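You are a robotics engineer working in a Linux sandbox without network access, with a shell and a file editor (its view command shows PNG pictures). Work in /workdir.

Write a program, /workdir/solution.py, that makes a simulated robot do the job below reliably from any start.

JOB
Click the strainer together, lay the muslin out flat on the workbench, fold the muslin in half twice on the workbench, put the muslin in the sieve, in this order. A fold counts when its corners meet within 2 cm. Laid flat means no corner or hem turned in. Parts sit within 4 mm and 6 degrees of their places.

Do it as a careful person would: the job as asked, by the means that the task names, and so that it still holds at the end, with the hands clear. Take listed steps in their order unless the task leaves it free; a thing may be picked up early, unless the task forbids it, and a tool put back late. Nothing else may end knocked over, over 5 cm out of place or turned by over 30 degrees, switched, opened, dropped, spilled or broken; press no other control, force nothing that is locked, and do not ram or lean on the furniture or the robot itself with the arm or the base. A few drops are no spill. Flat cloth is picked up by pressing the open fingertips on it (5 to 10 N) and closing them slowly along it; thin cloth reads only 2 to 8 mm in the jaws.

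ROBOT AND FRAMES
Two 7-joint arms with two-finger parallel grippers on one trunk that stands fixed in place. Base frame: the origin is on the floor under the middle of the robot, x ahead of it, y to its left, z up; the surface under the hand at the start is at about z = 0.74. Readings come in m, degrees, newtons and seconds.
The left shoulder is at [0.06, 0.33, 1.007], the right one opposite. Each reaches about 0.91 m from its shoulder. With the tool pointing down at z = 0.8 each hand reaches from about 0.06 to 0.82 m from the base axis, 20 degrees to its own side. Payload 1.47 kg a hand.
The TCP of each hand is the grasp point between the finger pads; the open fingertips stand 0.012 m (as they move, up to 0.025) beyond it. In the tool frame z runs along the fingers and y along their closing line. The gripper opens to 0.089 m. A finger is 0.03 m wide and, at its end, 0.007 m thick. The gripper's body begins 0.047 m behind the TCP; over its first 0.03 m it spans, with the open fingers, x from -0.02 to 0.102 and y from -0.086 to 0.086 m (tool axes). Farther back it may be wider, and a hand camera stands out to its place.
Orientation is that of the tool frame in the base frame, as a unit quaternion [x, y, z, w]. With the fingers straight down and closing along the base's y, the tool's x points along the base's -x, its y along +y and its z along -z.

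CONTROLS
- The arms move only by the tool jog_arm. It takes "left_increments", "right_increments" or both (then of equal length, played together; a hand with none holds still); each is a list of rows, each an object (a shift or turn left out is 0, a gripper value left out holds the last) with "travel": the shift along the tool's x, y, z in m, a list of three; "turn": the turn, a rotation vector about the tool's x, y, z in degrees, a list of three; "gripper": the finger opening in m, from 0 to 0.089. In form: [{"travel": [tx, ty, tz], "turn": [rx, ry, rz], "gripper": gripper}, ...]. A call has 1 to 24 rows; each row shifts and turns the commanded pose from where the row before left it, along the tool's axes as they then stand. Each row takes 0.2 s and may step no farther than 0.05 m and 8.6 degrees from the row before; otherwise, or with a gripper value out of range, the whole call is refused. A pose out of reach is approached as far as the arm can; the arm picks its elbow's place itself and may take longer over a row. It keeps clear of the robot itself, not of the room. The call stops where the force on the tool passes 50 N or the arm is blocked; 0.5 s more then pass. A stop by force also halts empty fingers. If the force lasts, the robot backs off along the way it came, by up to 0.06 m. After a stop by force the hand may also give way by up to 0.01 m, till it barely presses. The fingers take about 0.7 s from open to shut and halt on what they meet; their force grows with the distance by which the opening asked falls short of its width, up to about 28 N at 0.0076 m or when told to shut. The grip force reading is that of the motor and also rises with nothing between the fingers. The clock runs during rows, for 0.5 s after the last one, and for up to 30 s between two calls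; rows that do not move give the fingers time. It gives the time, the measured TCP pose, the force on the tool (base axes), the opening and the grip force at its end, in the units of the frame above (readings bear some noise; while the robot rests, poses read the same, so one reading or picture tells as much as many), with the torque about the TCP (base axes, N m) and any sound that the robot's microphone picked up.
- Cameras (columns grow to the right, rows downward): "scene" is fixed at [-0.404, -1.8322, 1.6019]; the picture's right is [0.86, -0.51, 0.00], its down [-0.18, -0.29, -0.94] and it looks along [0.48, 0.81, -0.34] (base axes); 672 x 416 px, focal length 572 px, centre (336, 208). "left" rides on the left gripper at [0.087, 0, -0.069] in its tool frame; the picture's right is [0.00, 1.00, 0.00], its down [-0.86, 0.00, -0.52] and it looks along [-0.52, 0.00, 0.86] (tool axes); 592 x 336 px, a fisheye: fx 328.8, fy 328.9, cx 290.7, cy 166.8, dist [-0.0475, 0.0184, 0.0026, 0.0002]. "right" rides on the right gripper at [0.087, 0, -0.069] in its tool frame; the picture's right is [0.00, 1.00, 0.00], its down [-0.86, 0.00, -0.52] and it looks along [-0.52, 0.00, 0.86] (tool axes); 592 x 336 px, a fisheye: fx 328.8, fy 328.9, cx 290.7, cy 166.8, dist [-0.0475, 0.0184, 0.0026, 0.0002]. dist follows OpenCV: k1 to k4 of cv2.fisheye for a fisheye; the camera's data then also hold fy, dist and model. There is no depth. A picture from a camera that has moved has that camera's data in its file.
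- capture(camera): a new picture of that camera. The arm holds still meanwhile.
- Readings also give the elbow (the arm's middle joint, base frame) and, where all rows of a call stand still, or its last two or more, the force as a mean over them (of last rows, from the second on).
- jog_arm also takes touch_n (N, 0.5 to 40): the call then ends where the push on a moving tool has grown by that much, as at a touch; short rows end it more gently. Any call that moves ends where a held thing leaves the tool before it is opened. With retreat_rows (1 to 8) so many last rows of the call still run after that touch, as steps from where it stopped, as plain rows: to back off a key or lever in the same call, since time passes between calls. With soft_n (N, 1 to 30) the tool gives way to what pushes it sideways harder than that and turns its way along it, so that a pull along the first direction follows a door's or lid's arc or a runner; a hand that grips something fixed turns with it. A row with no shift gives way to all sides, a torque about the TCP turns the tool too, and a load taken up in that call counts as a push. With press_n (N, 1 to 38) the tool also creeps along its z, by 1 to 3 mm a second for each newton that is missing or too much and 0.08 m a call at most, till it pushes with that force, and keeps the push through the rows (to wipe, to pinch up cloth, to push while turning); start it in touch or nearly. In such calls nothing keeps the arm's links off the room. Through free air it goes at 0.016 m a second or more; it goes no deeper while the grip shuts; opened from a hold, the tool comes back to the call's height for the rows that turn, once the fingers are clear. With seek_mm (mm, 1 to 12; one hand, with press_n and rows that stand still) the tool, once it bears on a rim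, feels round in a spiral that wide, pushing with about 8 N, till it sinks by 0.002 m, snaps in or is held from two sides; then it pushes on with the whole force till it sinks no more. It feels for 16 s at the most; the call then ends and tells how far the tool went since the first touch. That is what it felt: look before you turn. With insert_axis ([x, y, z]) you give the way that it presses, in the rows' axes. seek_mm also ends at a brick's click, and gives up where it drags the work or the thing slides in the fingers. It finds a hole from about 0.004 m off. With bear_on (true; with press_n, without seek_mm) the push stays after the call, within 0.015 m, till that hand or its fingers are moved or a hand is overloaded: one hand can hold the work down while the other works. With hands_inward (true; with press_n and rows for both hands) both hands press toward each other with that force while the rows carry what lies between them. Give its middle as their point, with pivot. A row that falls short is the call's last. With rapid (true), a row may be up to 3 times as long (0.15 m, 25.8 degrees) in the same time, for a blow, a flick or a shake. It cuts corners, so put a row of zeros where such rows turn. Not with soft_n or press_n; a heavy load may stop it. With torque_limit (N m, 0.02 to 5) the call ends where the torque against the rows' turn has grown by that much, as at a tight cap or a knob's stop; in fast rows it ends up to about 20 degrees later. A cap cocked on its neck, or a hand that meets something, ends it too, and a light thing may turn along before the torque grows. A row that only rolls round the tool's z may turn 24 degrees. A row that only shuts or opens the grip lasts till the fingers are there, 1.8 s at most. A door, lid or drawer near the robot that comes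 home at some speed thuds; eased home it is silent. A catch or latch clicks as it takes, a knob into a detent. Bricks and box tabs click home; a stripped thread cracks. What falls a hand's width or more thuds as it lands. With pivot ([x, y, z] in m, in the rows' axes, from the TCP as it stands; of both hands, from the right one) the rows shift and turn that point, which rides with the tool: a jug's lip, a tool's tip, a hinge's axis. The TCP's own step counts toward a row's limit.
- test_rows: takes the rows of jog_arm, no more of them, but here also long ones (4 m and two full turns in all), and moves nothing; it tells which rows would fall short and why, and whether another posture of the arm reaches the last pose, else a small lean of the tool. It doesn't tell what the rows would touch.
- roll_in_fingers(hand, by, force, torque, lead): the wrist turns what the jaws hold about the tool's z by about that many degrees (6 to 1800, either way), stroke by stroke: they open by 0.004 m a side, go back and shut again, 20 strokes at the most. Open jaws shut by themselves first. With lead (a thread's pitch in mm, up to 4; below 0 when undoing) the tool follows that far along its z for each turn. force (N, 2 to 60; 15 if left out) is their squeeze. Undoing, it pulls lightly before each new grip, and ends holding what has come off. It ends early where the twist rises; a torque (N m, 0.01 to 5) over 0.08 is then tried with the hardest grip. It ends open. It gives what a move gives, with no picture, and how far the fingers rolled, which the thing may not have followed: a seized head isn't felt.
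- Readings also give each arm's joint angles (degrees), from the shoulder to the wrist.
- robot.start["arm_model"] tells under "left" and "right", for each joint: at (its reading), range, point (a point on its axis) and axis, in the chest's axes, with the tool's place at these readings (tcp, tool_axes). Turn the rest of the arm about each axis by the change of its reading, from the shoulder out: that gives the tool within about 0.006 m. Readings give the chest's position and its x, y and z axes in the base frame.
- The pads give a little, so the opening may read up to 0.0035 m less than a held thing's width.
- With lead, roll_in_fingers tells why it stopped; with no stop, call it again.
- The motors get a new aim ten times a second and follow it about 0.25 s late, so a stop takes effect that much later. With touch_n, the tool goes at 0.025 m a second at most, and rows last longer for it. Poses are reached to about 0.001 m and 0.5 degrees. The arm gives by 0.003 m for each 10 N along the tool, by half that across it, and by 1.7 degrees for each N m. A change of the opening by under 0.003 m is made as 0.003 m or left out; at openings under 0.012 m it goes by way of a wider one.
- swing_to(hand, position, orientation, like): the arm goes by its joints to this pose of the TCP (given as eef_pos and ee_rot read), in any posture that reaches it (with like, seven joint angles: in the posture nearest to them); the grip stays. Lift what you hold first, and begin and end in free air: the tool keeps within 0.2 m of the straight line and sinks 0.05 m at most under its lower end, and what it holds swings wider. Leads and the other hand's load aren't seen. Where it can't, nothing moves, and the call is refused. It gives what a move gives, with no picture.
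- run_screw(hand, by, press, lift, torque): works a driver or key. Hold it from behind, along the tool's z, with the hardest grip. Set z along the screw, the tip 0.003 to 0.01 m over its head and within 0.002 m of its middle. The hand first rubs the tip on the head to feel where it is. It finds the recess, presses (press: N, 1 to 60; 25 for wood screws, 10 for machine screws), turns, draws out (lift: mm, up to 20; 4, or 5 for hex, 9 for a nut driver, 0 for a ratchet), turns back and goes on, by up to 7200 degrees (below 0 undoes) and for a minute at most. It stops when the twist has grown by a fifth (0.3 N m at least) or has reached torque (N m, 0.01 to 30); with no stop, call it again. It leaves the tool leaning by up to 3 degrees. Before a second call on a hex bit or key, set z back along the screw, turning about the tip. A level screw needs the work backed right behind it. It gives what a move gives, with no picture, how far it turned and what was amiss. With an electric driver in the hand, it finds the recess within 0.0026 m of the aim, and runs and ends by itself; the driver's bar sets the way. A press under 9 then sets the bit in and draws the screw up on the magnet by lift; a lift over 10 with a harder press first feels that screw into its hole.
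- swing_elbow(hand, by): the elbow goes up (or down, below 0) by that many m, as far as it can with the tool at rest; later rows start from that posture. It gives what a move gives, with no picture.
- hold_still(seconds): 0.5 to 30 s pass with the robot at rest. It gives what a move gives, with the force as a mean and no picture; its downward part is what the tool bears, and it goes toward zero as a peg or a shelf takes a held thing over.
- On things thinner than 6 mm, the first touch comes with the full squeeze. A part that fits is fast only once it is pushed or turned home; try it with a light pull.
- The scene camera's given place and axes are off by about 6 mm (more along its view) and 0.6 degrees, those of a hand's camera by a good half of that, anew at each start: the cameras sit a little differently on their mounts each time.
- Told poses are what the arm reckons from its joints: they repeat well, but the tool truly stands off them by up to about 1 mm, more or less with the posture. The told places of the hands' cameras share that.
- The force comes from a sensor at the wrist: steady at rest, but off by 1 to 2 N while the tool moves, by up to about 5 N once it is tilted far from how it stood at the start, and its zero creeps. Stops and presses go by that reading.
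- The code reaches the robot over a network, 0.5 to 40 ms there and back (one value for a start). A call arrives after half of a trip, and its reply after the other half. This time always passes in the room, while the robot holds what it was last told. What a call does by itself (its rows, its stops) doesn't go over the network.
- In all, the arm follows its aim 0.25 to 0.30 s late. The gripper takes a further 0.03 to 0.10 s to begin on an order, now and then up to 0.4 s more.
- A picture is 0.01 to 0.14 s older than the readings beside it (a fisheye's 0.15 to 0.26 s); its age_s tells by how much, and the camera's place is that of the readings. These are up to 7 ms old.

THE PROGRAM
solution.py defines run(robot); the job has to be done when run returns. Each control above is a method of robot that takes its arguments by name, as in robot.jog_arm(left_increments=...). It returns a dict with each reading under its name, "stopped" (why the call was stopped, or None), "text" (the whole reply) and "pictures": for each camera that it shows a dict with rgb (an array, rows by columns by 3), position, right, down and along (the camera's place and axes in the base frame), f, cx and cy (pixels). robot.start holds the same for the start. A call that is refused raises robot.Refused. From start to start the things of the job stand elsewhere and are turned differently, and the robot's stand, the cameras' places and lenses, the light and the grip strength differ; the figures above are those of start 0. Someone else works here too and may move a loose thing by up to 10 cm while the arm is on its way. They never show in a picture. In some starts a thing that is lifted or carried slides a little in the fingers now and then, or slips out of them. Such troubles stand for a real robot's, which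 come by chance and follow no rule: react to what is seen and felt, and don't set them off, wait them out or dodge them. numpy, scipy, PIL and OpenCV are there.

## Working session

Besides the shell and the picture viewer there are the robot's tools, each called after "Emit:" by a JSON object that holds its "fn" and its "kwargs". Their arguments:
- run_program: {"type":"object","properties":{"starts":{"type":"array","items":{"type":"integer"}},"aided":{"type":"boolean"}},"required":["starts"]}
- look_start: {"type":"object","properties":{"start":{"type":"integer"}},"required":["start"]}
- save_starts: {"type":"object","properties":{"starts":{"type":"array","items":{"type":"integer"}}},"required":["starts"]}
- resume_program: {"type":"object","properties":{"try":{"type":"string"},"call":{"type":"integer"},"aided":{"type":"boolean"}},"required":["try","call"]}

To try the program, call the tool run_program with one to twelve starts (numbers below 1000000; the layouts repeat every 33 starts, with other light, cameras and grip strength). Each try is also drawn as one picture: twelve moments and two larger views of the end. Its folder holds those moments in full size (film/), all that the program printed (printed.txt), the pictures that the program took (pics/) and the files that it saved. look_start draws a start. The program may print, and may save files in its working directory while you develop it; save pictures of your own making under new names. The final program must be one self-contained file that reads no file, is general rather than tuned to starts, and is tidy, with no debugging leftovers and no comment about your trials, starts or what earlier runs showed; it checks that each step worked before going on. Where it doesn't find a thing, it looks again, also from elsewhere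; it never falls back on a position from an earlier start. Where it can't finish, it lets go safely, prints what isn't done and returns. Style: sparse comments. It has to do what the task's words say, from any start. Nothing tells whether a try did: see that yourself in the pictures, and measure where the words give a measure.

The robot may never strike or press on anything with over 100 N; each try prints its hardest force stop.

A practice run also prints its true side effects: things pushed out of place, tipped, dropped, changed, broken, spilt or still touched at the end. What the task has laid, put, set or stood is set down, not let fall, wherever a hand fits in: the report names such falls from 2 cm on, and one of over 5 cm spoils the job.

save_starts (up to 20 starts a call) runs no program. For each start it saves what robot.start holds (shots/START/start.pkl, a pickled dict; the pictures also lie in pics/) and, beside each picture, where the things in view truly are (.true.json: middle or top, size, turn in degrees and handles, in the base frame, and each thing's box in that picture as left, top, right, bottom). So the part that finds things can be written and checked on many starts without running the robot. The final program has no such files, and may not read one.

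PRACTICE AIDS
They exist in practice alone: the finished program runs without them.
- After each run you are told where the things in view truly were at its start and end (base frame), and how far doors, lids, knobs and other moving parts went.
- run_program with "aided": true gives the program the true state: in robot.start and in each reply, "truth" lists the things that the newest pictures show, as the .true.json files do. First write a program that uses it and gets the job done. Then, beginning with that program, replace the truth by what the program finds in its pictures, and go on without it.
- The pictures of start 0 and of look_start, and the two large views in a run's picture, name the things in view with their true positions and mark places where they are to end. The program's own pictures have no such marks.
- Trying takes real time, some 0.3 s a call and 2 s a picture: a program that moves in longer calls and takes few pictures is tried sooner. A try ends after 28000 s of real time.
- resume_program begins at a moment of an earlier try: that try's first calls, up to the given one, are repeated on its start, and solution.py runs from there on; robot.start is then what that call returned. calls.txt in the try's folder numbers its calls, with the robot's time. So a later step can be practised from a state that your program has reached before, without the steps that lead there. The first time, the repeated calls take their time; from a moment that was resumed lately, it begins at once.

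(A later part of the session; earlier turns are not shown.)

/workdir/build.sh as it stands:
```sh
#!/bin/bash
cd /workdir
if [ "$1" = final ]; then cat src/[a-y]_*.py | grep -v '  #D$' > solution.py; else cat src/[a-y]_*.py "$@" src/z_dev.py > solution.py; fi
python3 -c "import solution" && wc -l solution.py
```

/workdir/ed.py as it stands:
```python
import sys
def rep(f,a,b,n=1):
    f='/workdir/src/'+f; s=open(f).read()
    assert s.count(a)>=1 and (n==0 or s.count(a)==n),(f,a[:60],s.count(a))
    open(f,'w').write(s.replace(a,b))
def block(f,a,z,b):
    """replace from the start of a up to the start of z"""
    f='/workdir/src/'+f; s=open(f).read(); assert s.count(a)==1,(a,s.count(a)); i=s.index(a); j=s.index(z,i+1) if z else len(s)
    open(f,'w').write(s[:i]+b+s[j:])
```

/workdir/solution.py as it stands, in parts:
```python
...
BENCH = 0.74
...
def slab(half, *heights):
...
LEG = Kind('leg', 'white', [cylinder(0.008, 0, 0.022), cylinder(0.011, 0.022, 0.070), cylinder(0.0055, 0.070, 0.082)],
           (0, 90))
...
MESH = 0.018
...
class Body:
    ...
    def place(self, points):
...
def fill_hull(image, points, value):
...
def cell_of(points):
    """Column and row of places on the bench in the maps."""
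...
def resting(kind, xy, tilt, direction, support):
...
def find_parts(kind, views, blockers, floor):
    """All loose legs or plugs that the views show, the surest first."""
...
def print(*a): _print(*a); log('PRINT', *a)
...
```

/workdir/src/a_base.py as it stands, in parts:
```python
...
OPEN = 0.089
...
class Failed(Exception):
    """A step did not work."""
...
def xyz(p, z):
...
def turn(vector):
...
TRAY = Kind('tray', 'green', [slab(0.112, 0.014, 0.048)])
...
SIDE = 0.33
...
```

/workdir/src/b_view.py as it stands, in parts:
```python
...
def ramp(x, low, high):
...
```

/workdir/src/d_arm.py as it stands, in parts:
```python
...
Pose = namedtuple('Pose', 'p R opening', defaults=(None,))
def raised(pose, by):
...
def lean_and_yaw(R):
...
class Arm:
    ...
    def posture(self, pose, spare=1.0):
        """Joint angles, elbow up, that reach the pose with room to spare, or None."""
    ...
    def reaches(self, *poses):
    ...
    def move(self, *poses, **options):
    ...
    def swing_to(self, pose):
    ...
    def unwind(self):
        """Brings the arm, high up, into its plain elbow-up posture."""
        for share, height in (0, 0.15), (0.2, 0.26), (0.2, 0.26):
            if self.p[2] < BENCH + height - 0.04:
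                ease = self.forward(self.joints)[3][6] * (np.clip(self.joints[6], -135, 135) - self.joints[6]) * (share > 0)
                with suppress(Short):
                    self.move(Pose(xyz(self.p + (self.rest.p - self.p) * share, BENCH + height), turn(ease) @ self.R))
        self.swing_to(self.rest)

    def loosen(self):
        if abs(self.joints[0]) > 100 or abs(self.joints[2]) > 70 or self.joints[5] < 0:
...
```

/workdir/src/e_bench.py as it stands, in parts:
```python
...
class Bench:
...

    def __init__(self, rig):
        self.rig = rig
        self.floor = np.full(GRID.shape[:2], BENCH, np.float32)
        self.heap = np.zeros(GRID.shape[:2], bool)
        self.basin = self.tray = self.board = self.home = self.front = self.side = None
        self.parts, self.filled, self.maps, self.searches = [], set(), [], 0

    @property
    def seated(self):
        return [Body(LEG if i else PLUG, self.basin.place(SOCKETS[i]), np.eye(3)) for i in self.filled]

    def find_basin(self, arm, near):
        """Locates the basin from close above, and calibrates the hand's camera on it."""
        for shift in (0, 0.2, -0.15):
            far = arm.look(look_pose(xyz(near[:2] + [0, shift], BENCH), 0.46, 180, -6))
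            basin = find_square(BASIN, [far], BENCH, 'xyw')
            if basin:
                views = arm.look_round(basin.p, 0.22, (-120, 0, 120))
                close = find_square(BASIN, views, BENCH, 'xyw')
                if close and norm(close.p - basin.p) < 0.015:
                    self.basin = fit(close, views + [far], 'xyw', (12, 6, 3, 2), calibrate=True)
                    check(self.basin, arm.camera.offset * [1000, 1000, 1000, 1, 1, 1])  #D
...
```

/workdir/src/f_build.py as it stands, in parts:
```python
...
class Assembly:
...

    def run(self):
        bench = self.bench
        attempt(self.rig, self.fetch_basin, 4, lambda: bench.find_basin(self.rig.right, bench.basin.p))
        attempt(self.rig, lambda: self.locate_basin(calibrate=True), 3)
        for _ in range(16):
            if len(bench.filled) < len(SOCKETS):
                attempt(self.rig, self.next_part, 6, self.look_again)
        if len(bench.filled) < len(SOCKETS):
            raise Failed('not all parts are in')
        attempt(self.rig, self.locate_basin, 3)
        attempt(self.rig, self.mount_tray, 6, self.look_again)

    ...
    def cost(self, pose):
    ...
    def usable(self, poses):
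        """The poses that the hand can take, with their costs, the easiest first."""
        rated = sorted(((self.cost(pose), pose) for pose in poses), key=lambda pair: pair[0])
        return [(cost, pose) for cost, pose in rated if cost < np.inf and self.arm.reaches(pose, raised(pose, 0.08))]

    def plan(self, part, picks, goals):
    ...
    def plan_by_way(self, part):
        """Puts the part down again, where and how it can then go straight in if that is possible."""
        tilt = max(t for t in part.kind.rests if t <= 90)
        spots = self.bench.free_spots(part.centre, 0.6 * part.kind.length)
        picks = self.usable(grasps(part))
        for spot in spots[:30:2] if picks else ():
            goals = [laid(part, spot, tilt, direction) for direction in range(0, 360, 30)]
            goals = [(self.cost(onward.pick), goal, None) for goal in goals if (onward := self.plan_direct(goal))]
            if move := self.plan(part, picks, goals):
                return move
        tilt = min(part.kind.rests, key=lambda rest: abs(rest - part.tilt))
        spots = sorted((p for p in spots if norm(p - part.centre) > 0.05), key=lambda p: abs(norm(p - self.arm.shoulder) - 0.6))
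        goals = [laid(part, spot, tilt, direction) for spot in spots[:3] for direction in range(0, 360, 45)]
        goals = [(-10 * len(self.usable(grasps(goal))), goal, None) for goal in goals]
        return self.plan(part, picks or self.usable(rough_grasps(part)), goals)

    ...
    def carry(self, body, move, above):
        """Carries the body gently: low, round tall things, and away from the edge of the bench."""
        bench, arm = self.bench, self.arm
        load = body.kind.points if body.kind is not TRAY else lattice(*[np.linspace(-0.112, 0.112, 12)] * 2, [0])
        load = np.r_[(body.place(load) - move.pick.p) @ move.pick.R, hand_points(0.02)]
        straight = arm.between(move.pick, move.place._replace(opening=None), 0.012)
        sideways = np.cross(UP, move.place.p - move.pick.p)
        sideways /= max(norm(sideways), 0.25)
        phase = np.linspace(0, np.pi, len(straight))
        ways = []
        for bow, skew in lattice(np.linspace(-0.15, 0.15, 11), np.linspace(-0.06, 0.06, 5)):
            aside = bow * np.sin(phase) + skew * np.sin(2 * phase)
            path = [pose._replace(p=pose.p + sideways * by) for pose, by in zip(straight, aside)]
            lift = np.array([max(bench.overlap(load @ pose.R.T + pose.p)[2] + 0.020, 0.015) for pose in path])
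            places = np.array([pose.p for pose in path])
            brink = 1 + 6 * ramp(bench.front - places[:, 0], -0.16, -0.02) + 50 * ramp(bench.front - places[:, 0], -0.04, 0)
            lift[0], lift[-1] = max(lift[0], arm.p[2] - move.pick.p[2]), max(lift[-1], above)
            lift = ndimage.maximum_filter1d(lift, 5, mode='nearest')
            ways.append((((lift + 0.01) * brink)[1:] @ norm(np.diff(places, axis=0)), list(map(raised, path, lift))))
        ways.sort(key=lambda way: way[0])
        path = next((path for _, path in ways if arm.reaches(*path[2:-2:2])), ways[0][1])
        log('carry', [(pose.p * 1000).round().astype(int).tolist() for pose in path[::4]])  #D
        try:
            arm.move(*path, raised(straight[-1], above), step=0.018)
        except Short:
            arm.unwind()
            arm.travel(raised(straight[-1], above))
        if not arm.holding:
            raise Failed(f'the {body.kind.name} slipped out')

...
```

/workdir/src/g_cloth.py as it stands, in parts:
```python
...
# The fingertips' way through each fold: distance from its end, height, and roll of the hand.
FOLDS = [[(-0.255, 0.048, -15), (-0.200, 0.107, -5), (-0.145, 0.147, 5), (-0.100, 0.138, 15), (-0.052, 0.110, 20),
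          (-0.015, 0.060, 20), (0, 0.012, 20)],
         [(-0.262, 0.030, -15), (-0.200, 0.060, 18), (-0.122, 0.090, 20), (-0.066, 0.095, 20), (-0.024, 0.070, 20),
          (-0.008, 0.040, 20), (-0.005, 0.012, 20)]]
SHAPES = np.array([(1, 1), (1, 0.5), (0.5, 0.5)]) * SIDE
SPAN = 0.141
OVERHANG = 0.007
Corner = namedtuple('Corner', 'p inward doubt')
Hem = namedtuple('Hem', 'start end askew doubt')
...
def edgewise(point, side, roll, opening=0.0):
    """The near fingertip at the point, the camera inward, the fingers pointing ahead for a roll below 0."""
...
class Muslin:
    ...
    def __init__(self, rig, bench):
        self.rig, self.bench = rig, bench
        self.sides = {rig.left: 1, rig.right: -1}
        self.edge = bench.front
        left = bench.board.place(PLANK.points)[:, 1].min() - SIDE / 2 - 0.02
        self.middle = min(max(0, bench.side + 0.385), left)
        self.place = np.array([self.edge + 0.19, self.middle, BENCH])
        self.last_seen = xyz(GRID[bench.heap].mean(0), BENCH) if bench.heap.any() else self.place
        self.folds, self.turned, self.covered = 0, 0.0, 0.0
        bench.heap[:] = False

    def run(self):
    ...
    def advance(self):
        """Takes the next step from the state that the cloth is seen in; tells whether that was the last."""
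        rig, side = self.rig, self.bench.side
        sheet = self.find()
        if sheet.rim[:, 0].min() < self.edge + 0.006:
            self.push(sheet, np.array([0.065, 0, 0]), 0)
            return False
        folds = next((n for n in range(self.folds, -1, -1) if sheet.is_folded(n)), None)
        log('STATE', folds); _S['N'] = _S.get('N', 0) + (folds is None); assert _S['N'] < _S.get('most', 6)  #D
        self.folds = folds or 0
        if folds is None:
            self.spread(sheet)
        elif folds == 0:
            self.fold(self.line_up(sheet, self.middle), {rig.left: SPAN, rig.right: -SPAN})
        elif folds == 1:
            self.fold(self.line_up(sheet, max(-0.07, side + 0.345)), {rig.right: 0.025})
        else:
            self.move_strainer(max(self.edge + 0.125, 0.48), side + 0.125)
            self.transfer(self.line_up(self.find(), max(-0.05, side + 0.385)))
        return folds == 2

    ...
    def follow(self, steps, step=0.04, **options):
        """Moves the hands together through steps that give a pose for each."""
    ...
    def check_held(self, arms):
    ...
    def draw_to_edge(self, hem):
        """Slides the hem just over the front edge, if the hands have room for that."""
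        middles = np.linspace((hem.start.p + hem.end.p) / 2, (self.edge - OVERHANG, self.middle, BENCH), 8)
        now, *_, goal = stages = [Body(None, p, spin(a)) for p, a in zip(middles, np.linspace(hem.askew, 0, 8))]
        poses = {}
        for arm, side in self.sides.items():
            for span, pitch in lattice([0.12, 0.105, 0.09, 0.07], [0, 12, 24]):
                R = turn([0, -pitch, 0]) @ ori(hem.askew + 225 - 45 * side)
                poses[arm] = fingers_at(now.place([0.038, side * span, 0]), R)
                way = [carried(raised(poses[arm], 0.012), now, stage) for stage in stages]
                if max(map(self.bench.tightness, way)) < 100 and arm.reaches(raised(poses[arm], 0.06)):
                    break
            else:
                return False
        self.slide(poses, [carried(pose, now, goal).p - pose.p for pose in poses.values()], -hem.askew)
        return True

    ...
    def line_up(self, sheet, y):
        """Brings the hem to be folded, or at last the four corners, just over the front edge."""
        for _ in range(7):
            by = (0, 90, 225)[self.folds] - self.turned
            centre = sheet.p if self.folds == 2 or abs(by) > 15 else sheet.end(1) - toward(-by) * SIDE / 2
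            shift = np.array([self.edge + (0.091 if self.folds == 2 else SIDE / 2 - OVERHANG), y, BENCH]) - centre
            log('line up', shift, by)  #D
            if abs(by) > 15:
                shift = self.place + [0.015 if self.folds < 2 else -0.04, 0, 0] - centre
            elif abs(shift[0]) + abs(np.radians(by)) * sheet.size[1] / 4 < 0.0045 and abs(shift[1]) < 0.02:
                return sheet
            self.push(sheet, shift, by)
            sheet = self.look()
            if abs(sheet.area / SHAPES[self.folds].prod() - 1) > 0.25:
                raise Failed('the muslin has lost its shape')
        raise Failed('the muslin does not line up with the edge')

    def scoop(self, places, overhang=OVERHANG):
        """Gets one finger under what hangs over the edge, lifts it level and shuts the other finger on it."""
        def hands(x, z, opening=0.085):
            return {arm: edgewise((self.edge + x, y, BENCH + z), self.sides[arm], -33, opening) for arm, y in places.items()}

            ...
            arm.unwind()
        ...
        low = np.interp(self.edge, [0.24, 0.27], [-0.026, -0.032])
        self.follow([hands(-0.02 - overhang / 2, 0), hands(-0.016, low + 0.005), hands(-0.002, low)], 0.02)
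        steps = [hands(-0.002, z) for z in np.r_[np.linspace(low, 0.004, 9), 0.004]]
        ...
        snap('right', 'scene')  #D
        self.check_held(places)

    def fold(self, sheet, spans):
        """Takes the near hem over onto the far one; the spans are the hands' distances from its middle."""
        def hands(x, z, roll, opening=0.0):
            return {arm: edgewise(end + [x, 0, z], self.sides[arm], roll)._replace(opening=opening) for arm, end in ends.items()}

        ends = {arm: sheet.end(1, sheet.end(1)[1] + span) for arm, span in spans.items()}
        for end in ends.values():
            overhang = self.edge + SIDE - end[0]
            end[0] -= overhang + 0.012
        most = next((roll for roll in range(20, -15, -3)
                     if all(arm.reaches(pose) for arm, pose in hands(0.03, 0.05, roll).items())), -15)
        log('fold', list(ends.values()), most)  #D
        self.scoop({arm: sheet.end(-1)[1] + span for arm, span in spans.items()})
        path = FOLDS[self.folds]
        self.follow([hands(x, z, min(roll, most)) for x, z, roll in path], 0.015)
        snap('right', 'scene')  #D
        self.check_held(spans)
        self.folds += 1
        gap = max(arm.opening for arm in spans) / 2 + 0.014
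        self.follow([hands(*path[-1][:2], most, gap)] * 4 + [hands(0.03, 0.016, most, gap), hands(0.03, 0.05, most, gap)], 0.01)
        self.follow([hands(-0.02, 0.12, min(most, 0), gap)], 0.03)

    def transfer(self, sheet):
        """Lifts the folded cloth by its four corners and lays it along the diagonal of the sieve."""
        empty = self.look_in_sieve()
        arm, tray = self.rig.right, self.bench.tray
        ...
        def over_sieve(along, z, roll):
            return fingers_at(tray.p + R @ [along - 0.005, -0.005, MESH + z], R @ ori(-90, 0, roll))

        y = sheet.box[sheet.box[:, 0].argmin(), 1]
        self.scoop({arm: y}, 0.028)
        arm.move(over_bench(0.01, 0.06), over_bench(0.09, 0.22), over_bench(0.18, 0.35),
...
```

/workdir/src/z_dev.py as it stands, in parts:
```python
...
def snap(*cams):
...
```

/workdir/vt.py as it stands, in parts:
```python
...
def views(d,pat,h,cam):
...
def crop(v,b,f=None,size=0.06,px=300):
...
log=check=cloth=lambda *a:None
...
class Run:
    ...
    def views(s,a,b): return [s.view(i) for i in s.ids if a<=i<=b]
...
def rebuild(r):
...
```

```bash
cd /workdir; cat > t29.py <<'E'
from vt import *
r=Run(63,152); rig,b,L=rebuild(r)
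V=r.views(356,374); leg=resting(LEG,np.array([0.628,0.473]),90,2,b.tray.p[2]+MESH); print(b.tray.p, b.tray.tilt)
cv2.imwrite('tmp/a.png',np.vstack([np.hstack([crop(v,leg,f,0.12,300) for v in V[1:6]]) for f in (None,'plastic')]))
floor=np.full_like(b.floor,BENCH+0.1); fill_hull(floor,cell_of(b.tray.place(slab(0.125,0))),b.tray.p[2]+MESH)
import solution; solution.log=log; solution.BOARD=1
for p in find_parts(LEG,V,[],floor): print(p.centre,p.tilt,p.match)
E
python3 t29.py
```

```text
[0.6841 0.409  0.7449] 0.0
```

View /workdir/tmp/a.png

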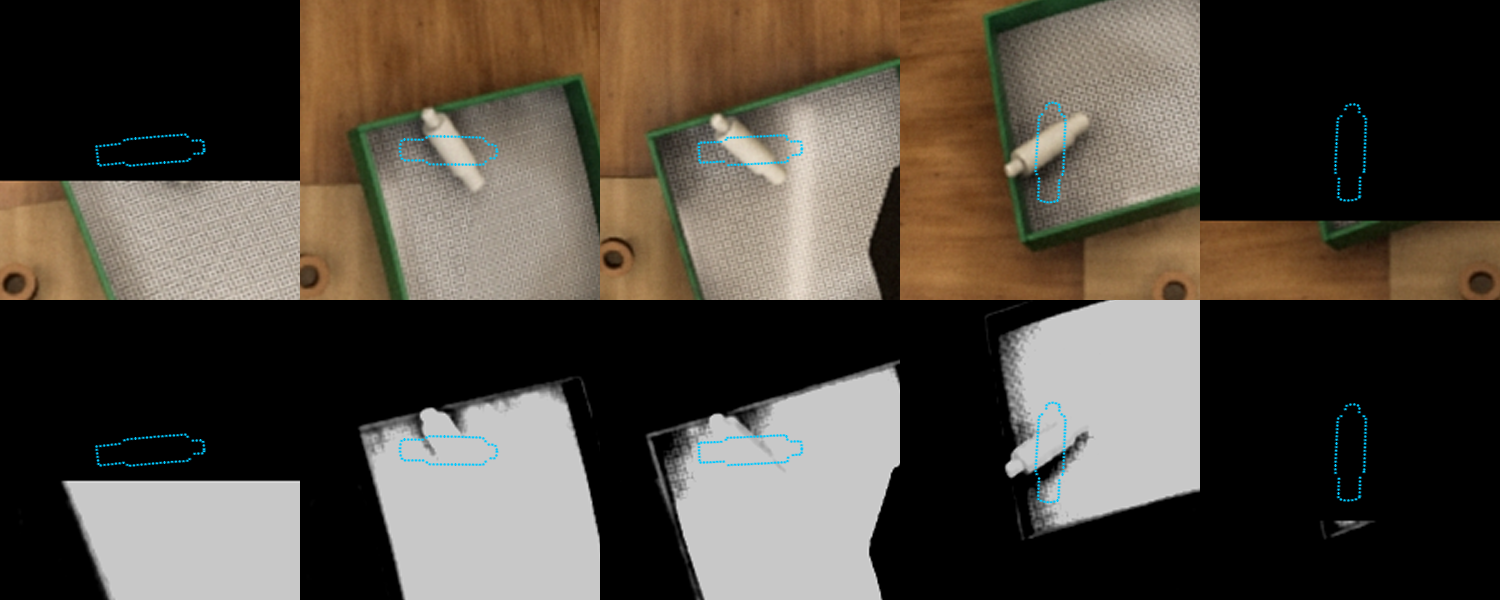

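```bash
cd /workdir; cat > e3.py <<'E'
from ed import *
f='src/f_build.py'
rep(f,'''            brink = 1 + 6 * ramp(bench.front - places[:, 0], -0.16, -0.02) + 50 * ramp(bench.front - places[:, 0], -0.04, 0)
''','''            risk = np.interp(places[:, 0] - bench.front, [0, 0.04, 0.16], [57, 6, 1])
            if body.kind is not TRAY:
                risk += np.interp(np.abs((places - bench.tray.p) @ bench.tray.R)[:, :2].max(1), [0.11, 0.16], [12, 0])
''')
rep(f,"(((lift + 0.01) * brink)","(((lift + 0.01) * risk)")
rep(f,"low, round tall things, and away from the edge of the bench.","low, round tall things, and away from where it would be lost if it fell.")
rep(f,'''        rated = sorted(((self.cost(pose), pose) for pose in poses), key=lambda pair: pair[0])
        return [(cost, pose) for cost, pose in rated if cost < np.inf and self.arm.reaches(pose, raised(pose, 0.08))]
''','''        rated = [(cost + max(0, 10 - self.arm.posture(pose)[5]), pose) for pose in poses
                 if (cost := self.cost(pose)) < np.inf and self.arm.reaches(pose, raised(pose, 0.08))]
        return sorted(rated, key=lambda pair: pair[0])
''')
rep(f,"(self.cost(onward.pick), goal, None)","(self.usable([onward.pick])[0][0], goal, None)")
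f='src/d_arm.py'
rep(f,'''        self.swing_to(self.rest)

    def loosen''','''        for _ in range(2):
            with suppress(Failed):
                return self.swing_to(self.rest)
            with suppress(Short):
                self.move(Pose(xyz((self.p + self.rest.p) / 2, BENCH + 0.38), turn(-lean_and_yaw(self.R)[0] / 3) @ self.R))
        self.swing_to(self.rest)

    def loosen''')
f='src/g_cloth.py'
block(f,'FOLDS = [','SHAPES =','''FOLDS = [[(-0.255, 0.050, -10), (-0.203, 0.107, 12), (-0.145, 0.143, 28), (-0.100, 0.135, 30), (-0.052, 0.108, 30),
          (-0.016, 0.060, 26), (-0.002, 0.012, 20)],
         [(-0.262, 0.030, -15), (-0.200, 0.060, 18), (-0.122, 0.090, 28), (-0.066, 0.095, 28), (-0.024, 0.070, 26),
          (-0.008, 0.040, 22), (-0.005, 0.012, 20)]]
''')
rep(f,"OVERHANG = 0.007\n","OVERHANGS = (0.007, 0.0115, 0.026)\n")
rep(f,"        self.folds, self.turned, self.covered = 0, 0.0, 0.0\n","        self.folds, self.turned, self.covered = 0, 0.0, 0.0\n        self.misses, self.one_layer = 0, OPEN\n")
rep(f,'''    def run(self):
        side = self.bench.side
''','''    @property
    def overhang(self):
        return OVERHANGS[self.folds] + 0.003 * (self.misses % 3)

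    def run(self):
        side = self.bench.side
''')
rep(f,"(self.edge - OVERHANG, self.middle, BENCH)","(self.edge - self.overhang, self.middle, BENCH)")
rep(f,"(0.091 if self.folds == 2 else SIDE / 2 - OVERHANG)","SIDE / (8 ** 0.5 if self.folds == 2 else 2) - self.overhang")
rep(f,"self.fold(self.line_up(sheet, max(-0.07, side + 0.345)), {rig.right: 0.025})","y = max(np.interp(self.edge, [0.28, 0.38], [-0.07, -0.16]), side + 0.345)\n            self.fold(self.line_up(sheet, y), {rig.right: 0.025})")
rep(f,"def scoop(self, places, overhang=OVERHANG):","def scoop(self, places):")
rep(f,"hands(-0.02 - overhang / 2, 0)","hands(-0.02 - self.overhang / 2, 0)")
rep(f,"self.scoop({arm: y}, 0.028)","self.scoop({arm: y})")
rep(f,'''        self.check_held(places)
''','''        self.misses += 1
        self.check_held(places)
        thickness = min(arm.opening for arm in places)
        if not self.folds:
            self.one_layer = min(self.one_layer, thickness)
        elif thickness < self.one_layer + 0.00015 * self.folds ** 2:
            raise Failed('not every layer of the muslin is in the fingers')
        self.misses = 0
''')
block(f,"    def fold(self, sheet, spans):","    def transfer(",'''    def fold(self, sheet, spans):
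        """Takes the near hem over onto the far one; the spans are the hands' distances from its middle."""
        def hand(arm, x, z, roll):
            poses = [edgewise(ends[arm] + [x, 0, z], self.sides[arm], less) for less in range(roll, -17, -2)]
            return next(filter(arm.reaches, poses), poses[0])

        def hands(x, z, roll, opening=0.0):
            return {arm: hand(arm, x, z, roll)._replace(opening=opening) for arm in spans}

        ends = {arm: sheet.end(1, sheet.end(1)[1] + span) for arm, span in spans.items()}
        for arm, end in ends.items():
            in_fingers = self.edge + SIDE - end[0] + 0.012
            end += [-in_fingers, self.sides[arm] * 0.0025 * (len(spans) - 1), 0]
        log('fold', list(ends.values()))  #D
        self.scoop({arm: sheet.end(-1)[1] + span for arm, span in spans.items()})
        path = FOLDS[self.folds]
        self.follow([hands(*step) for step in path], 0.015)
        snap('right', 'scene')  #D
        self.check_held(spans)
        self.folds += 1
        gap = max(arm.opening for arm in spans) / 2 + 0.014
        self.follow([hands(*path[-1], gap)] * 4 + [hands(0.03, 0.016, 20, gap), hands(0.03, 0.05, 20, gap)], 0.01)
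        self.follow([hands(-0.02, 0.12, 0, gap)], 0.03)

''')
rep(f,"[along - 0.005, -0.005, MESH + z]","[along - 0.010, 0, MESH + z]")
E
python3 e3.py && ./build.sh && python3 t26.py 63 137 138 139 142 146 148 150 156 164
```

```text
Traceback (most recent call last):
  File "/workdir/e3.py", line 3, in <module>
    rep(f,'''            brink = 1 + 6 * ramp(bench.front - places[:, 0], -0.16, -0.02) + 50 * ramp(bench.front - places[:, 0], -0.04, 0)
    ~~~^^^^^^^^^^^^^^^^^^^^^^^^^^^^^^^^^^^^^^^^^^^^^^^^^^^^^^^^^^^^^^^^^^^^^^^^^^^^^^^^^^^^^^^^^^^^^^^^^^^^^^^^^^^^^^^^^^^^^^^^^^^^^^^^^^
  File "/workdir/ed.py", line 3, in rep
    f='/workdir/src/'+f; s=open(f).read()
                           ~~~~^^^
FileNotFoundError: [Errno 2] No such file or directory: '/workdir/src/src/f_build.py'
```

View /workdir/tmp/a.png

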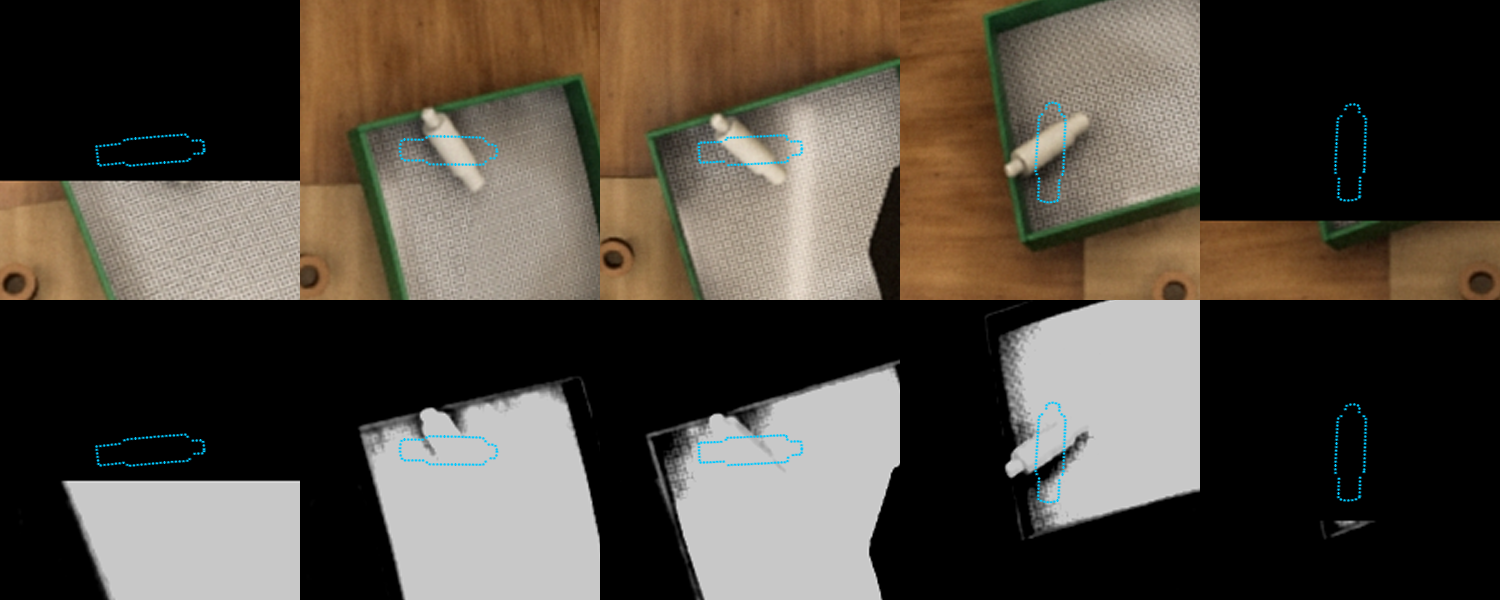

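```bash
cd /workdir; sed -i "s#f='src/#f='#" e3.py; python3 e3.py && ./build.sh && python3 t26.py 63 138 139 142 148 150 156 164 146 && python3 - <<'E'
import cv2; im=cv2.imread('/workdir/tmp/a.png'); print(im.shape)
E
```

```text
1892 solution.py
(720, 1920, 3)
```

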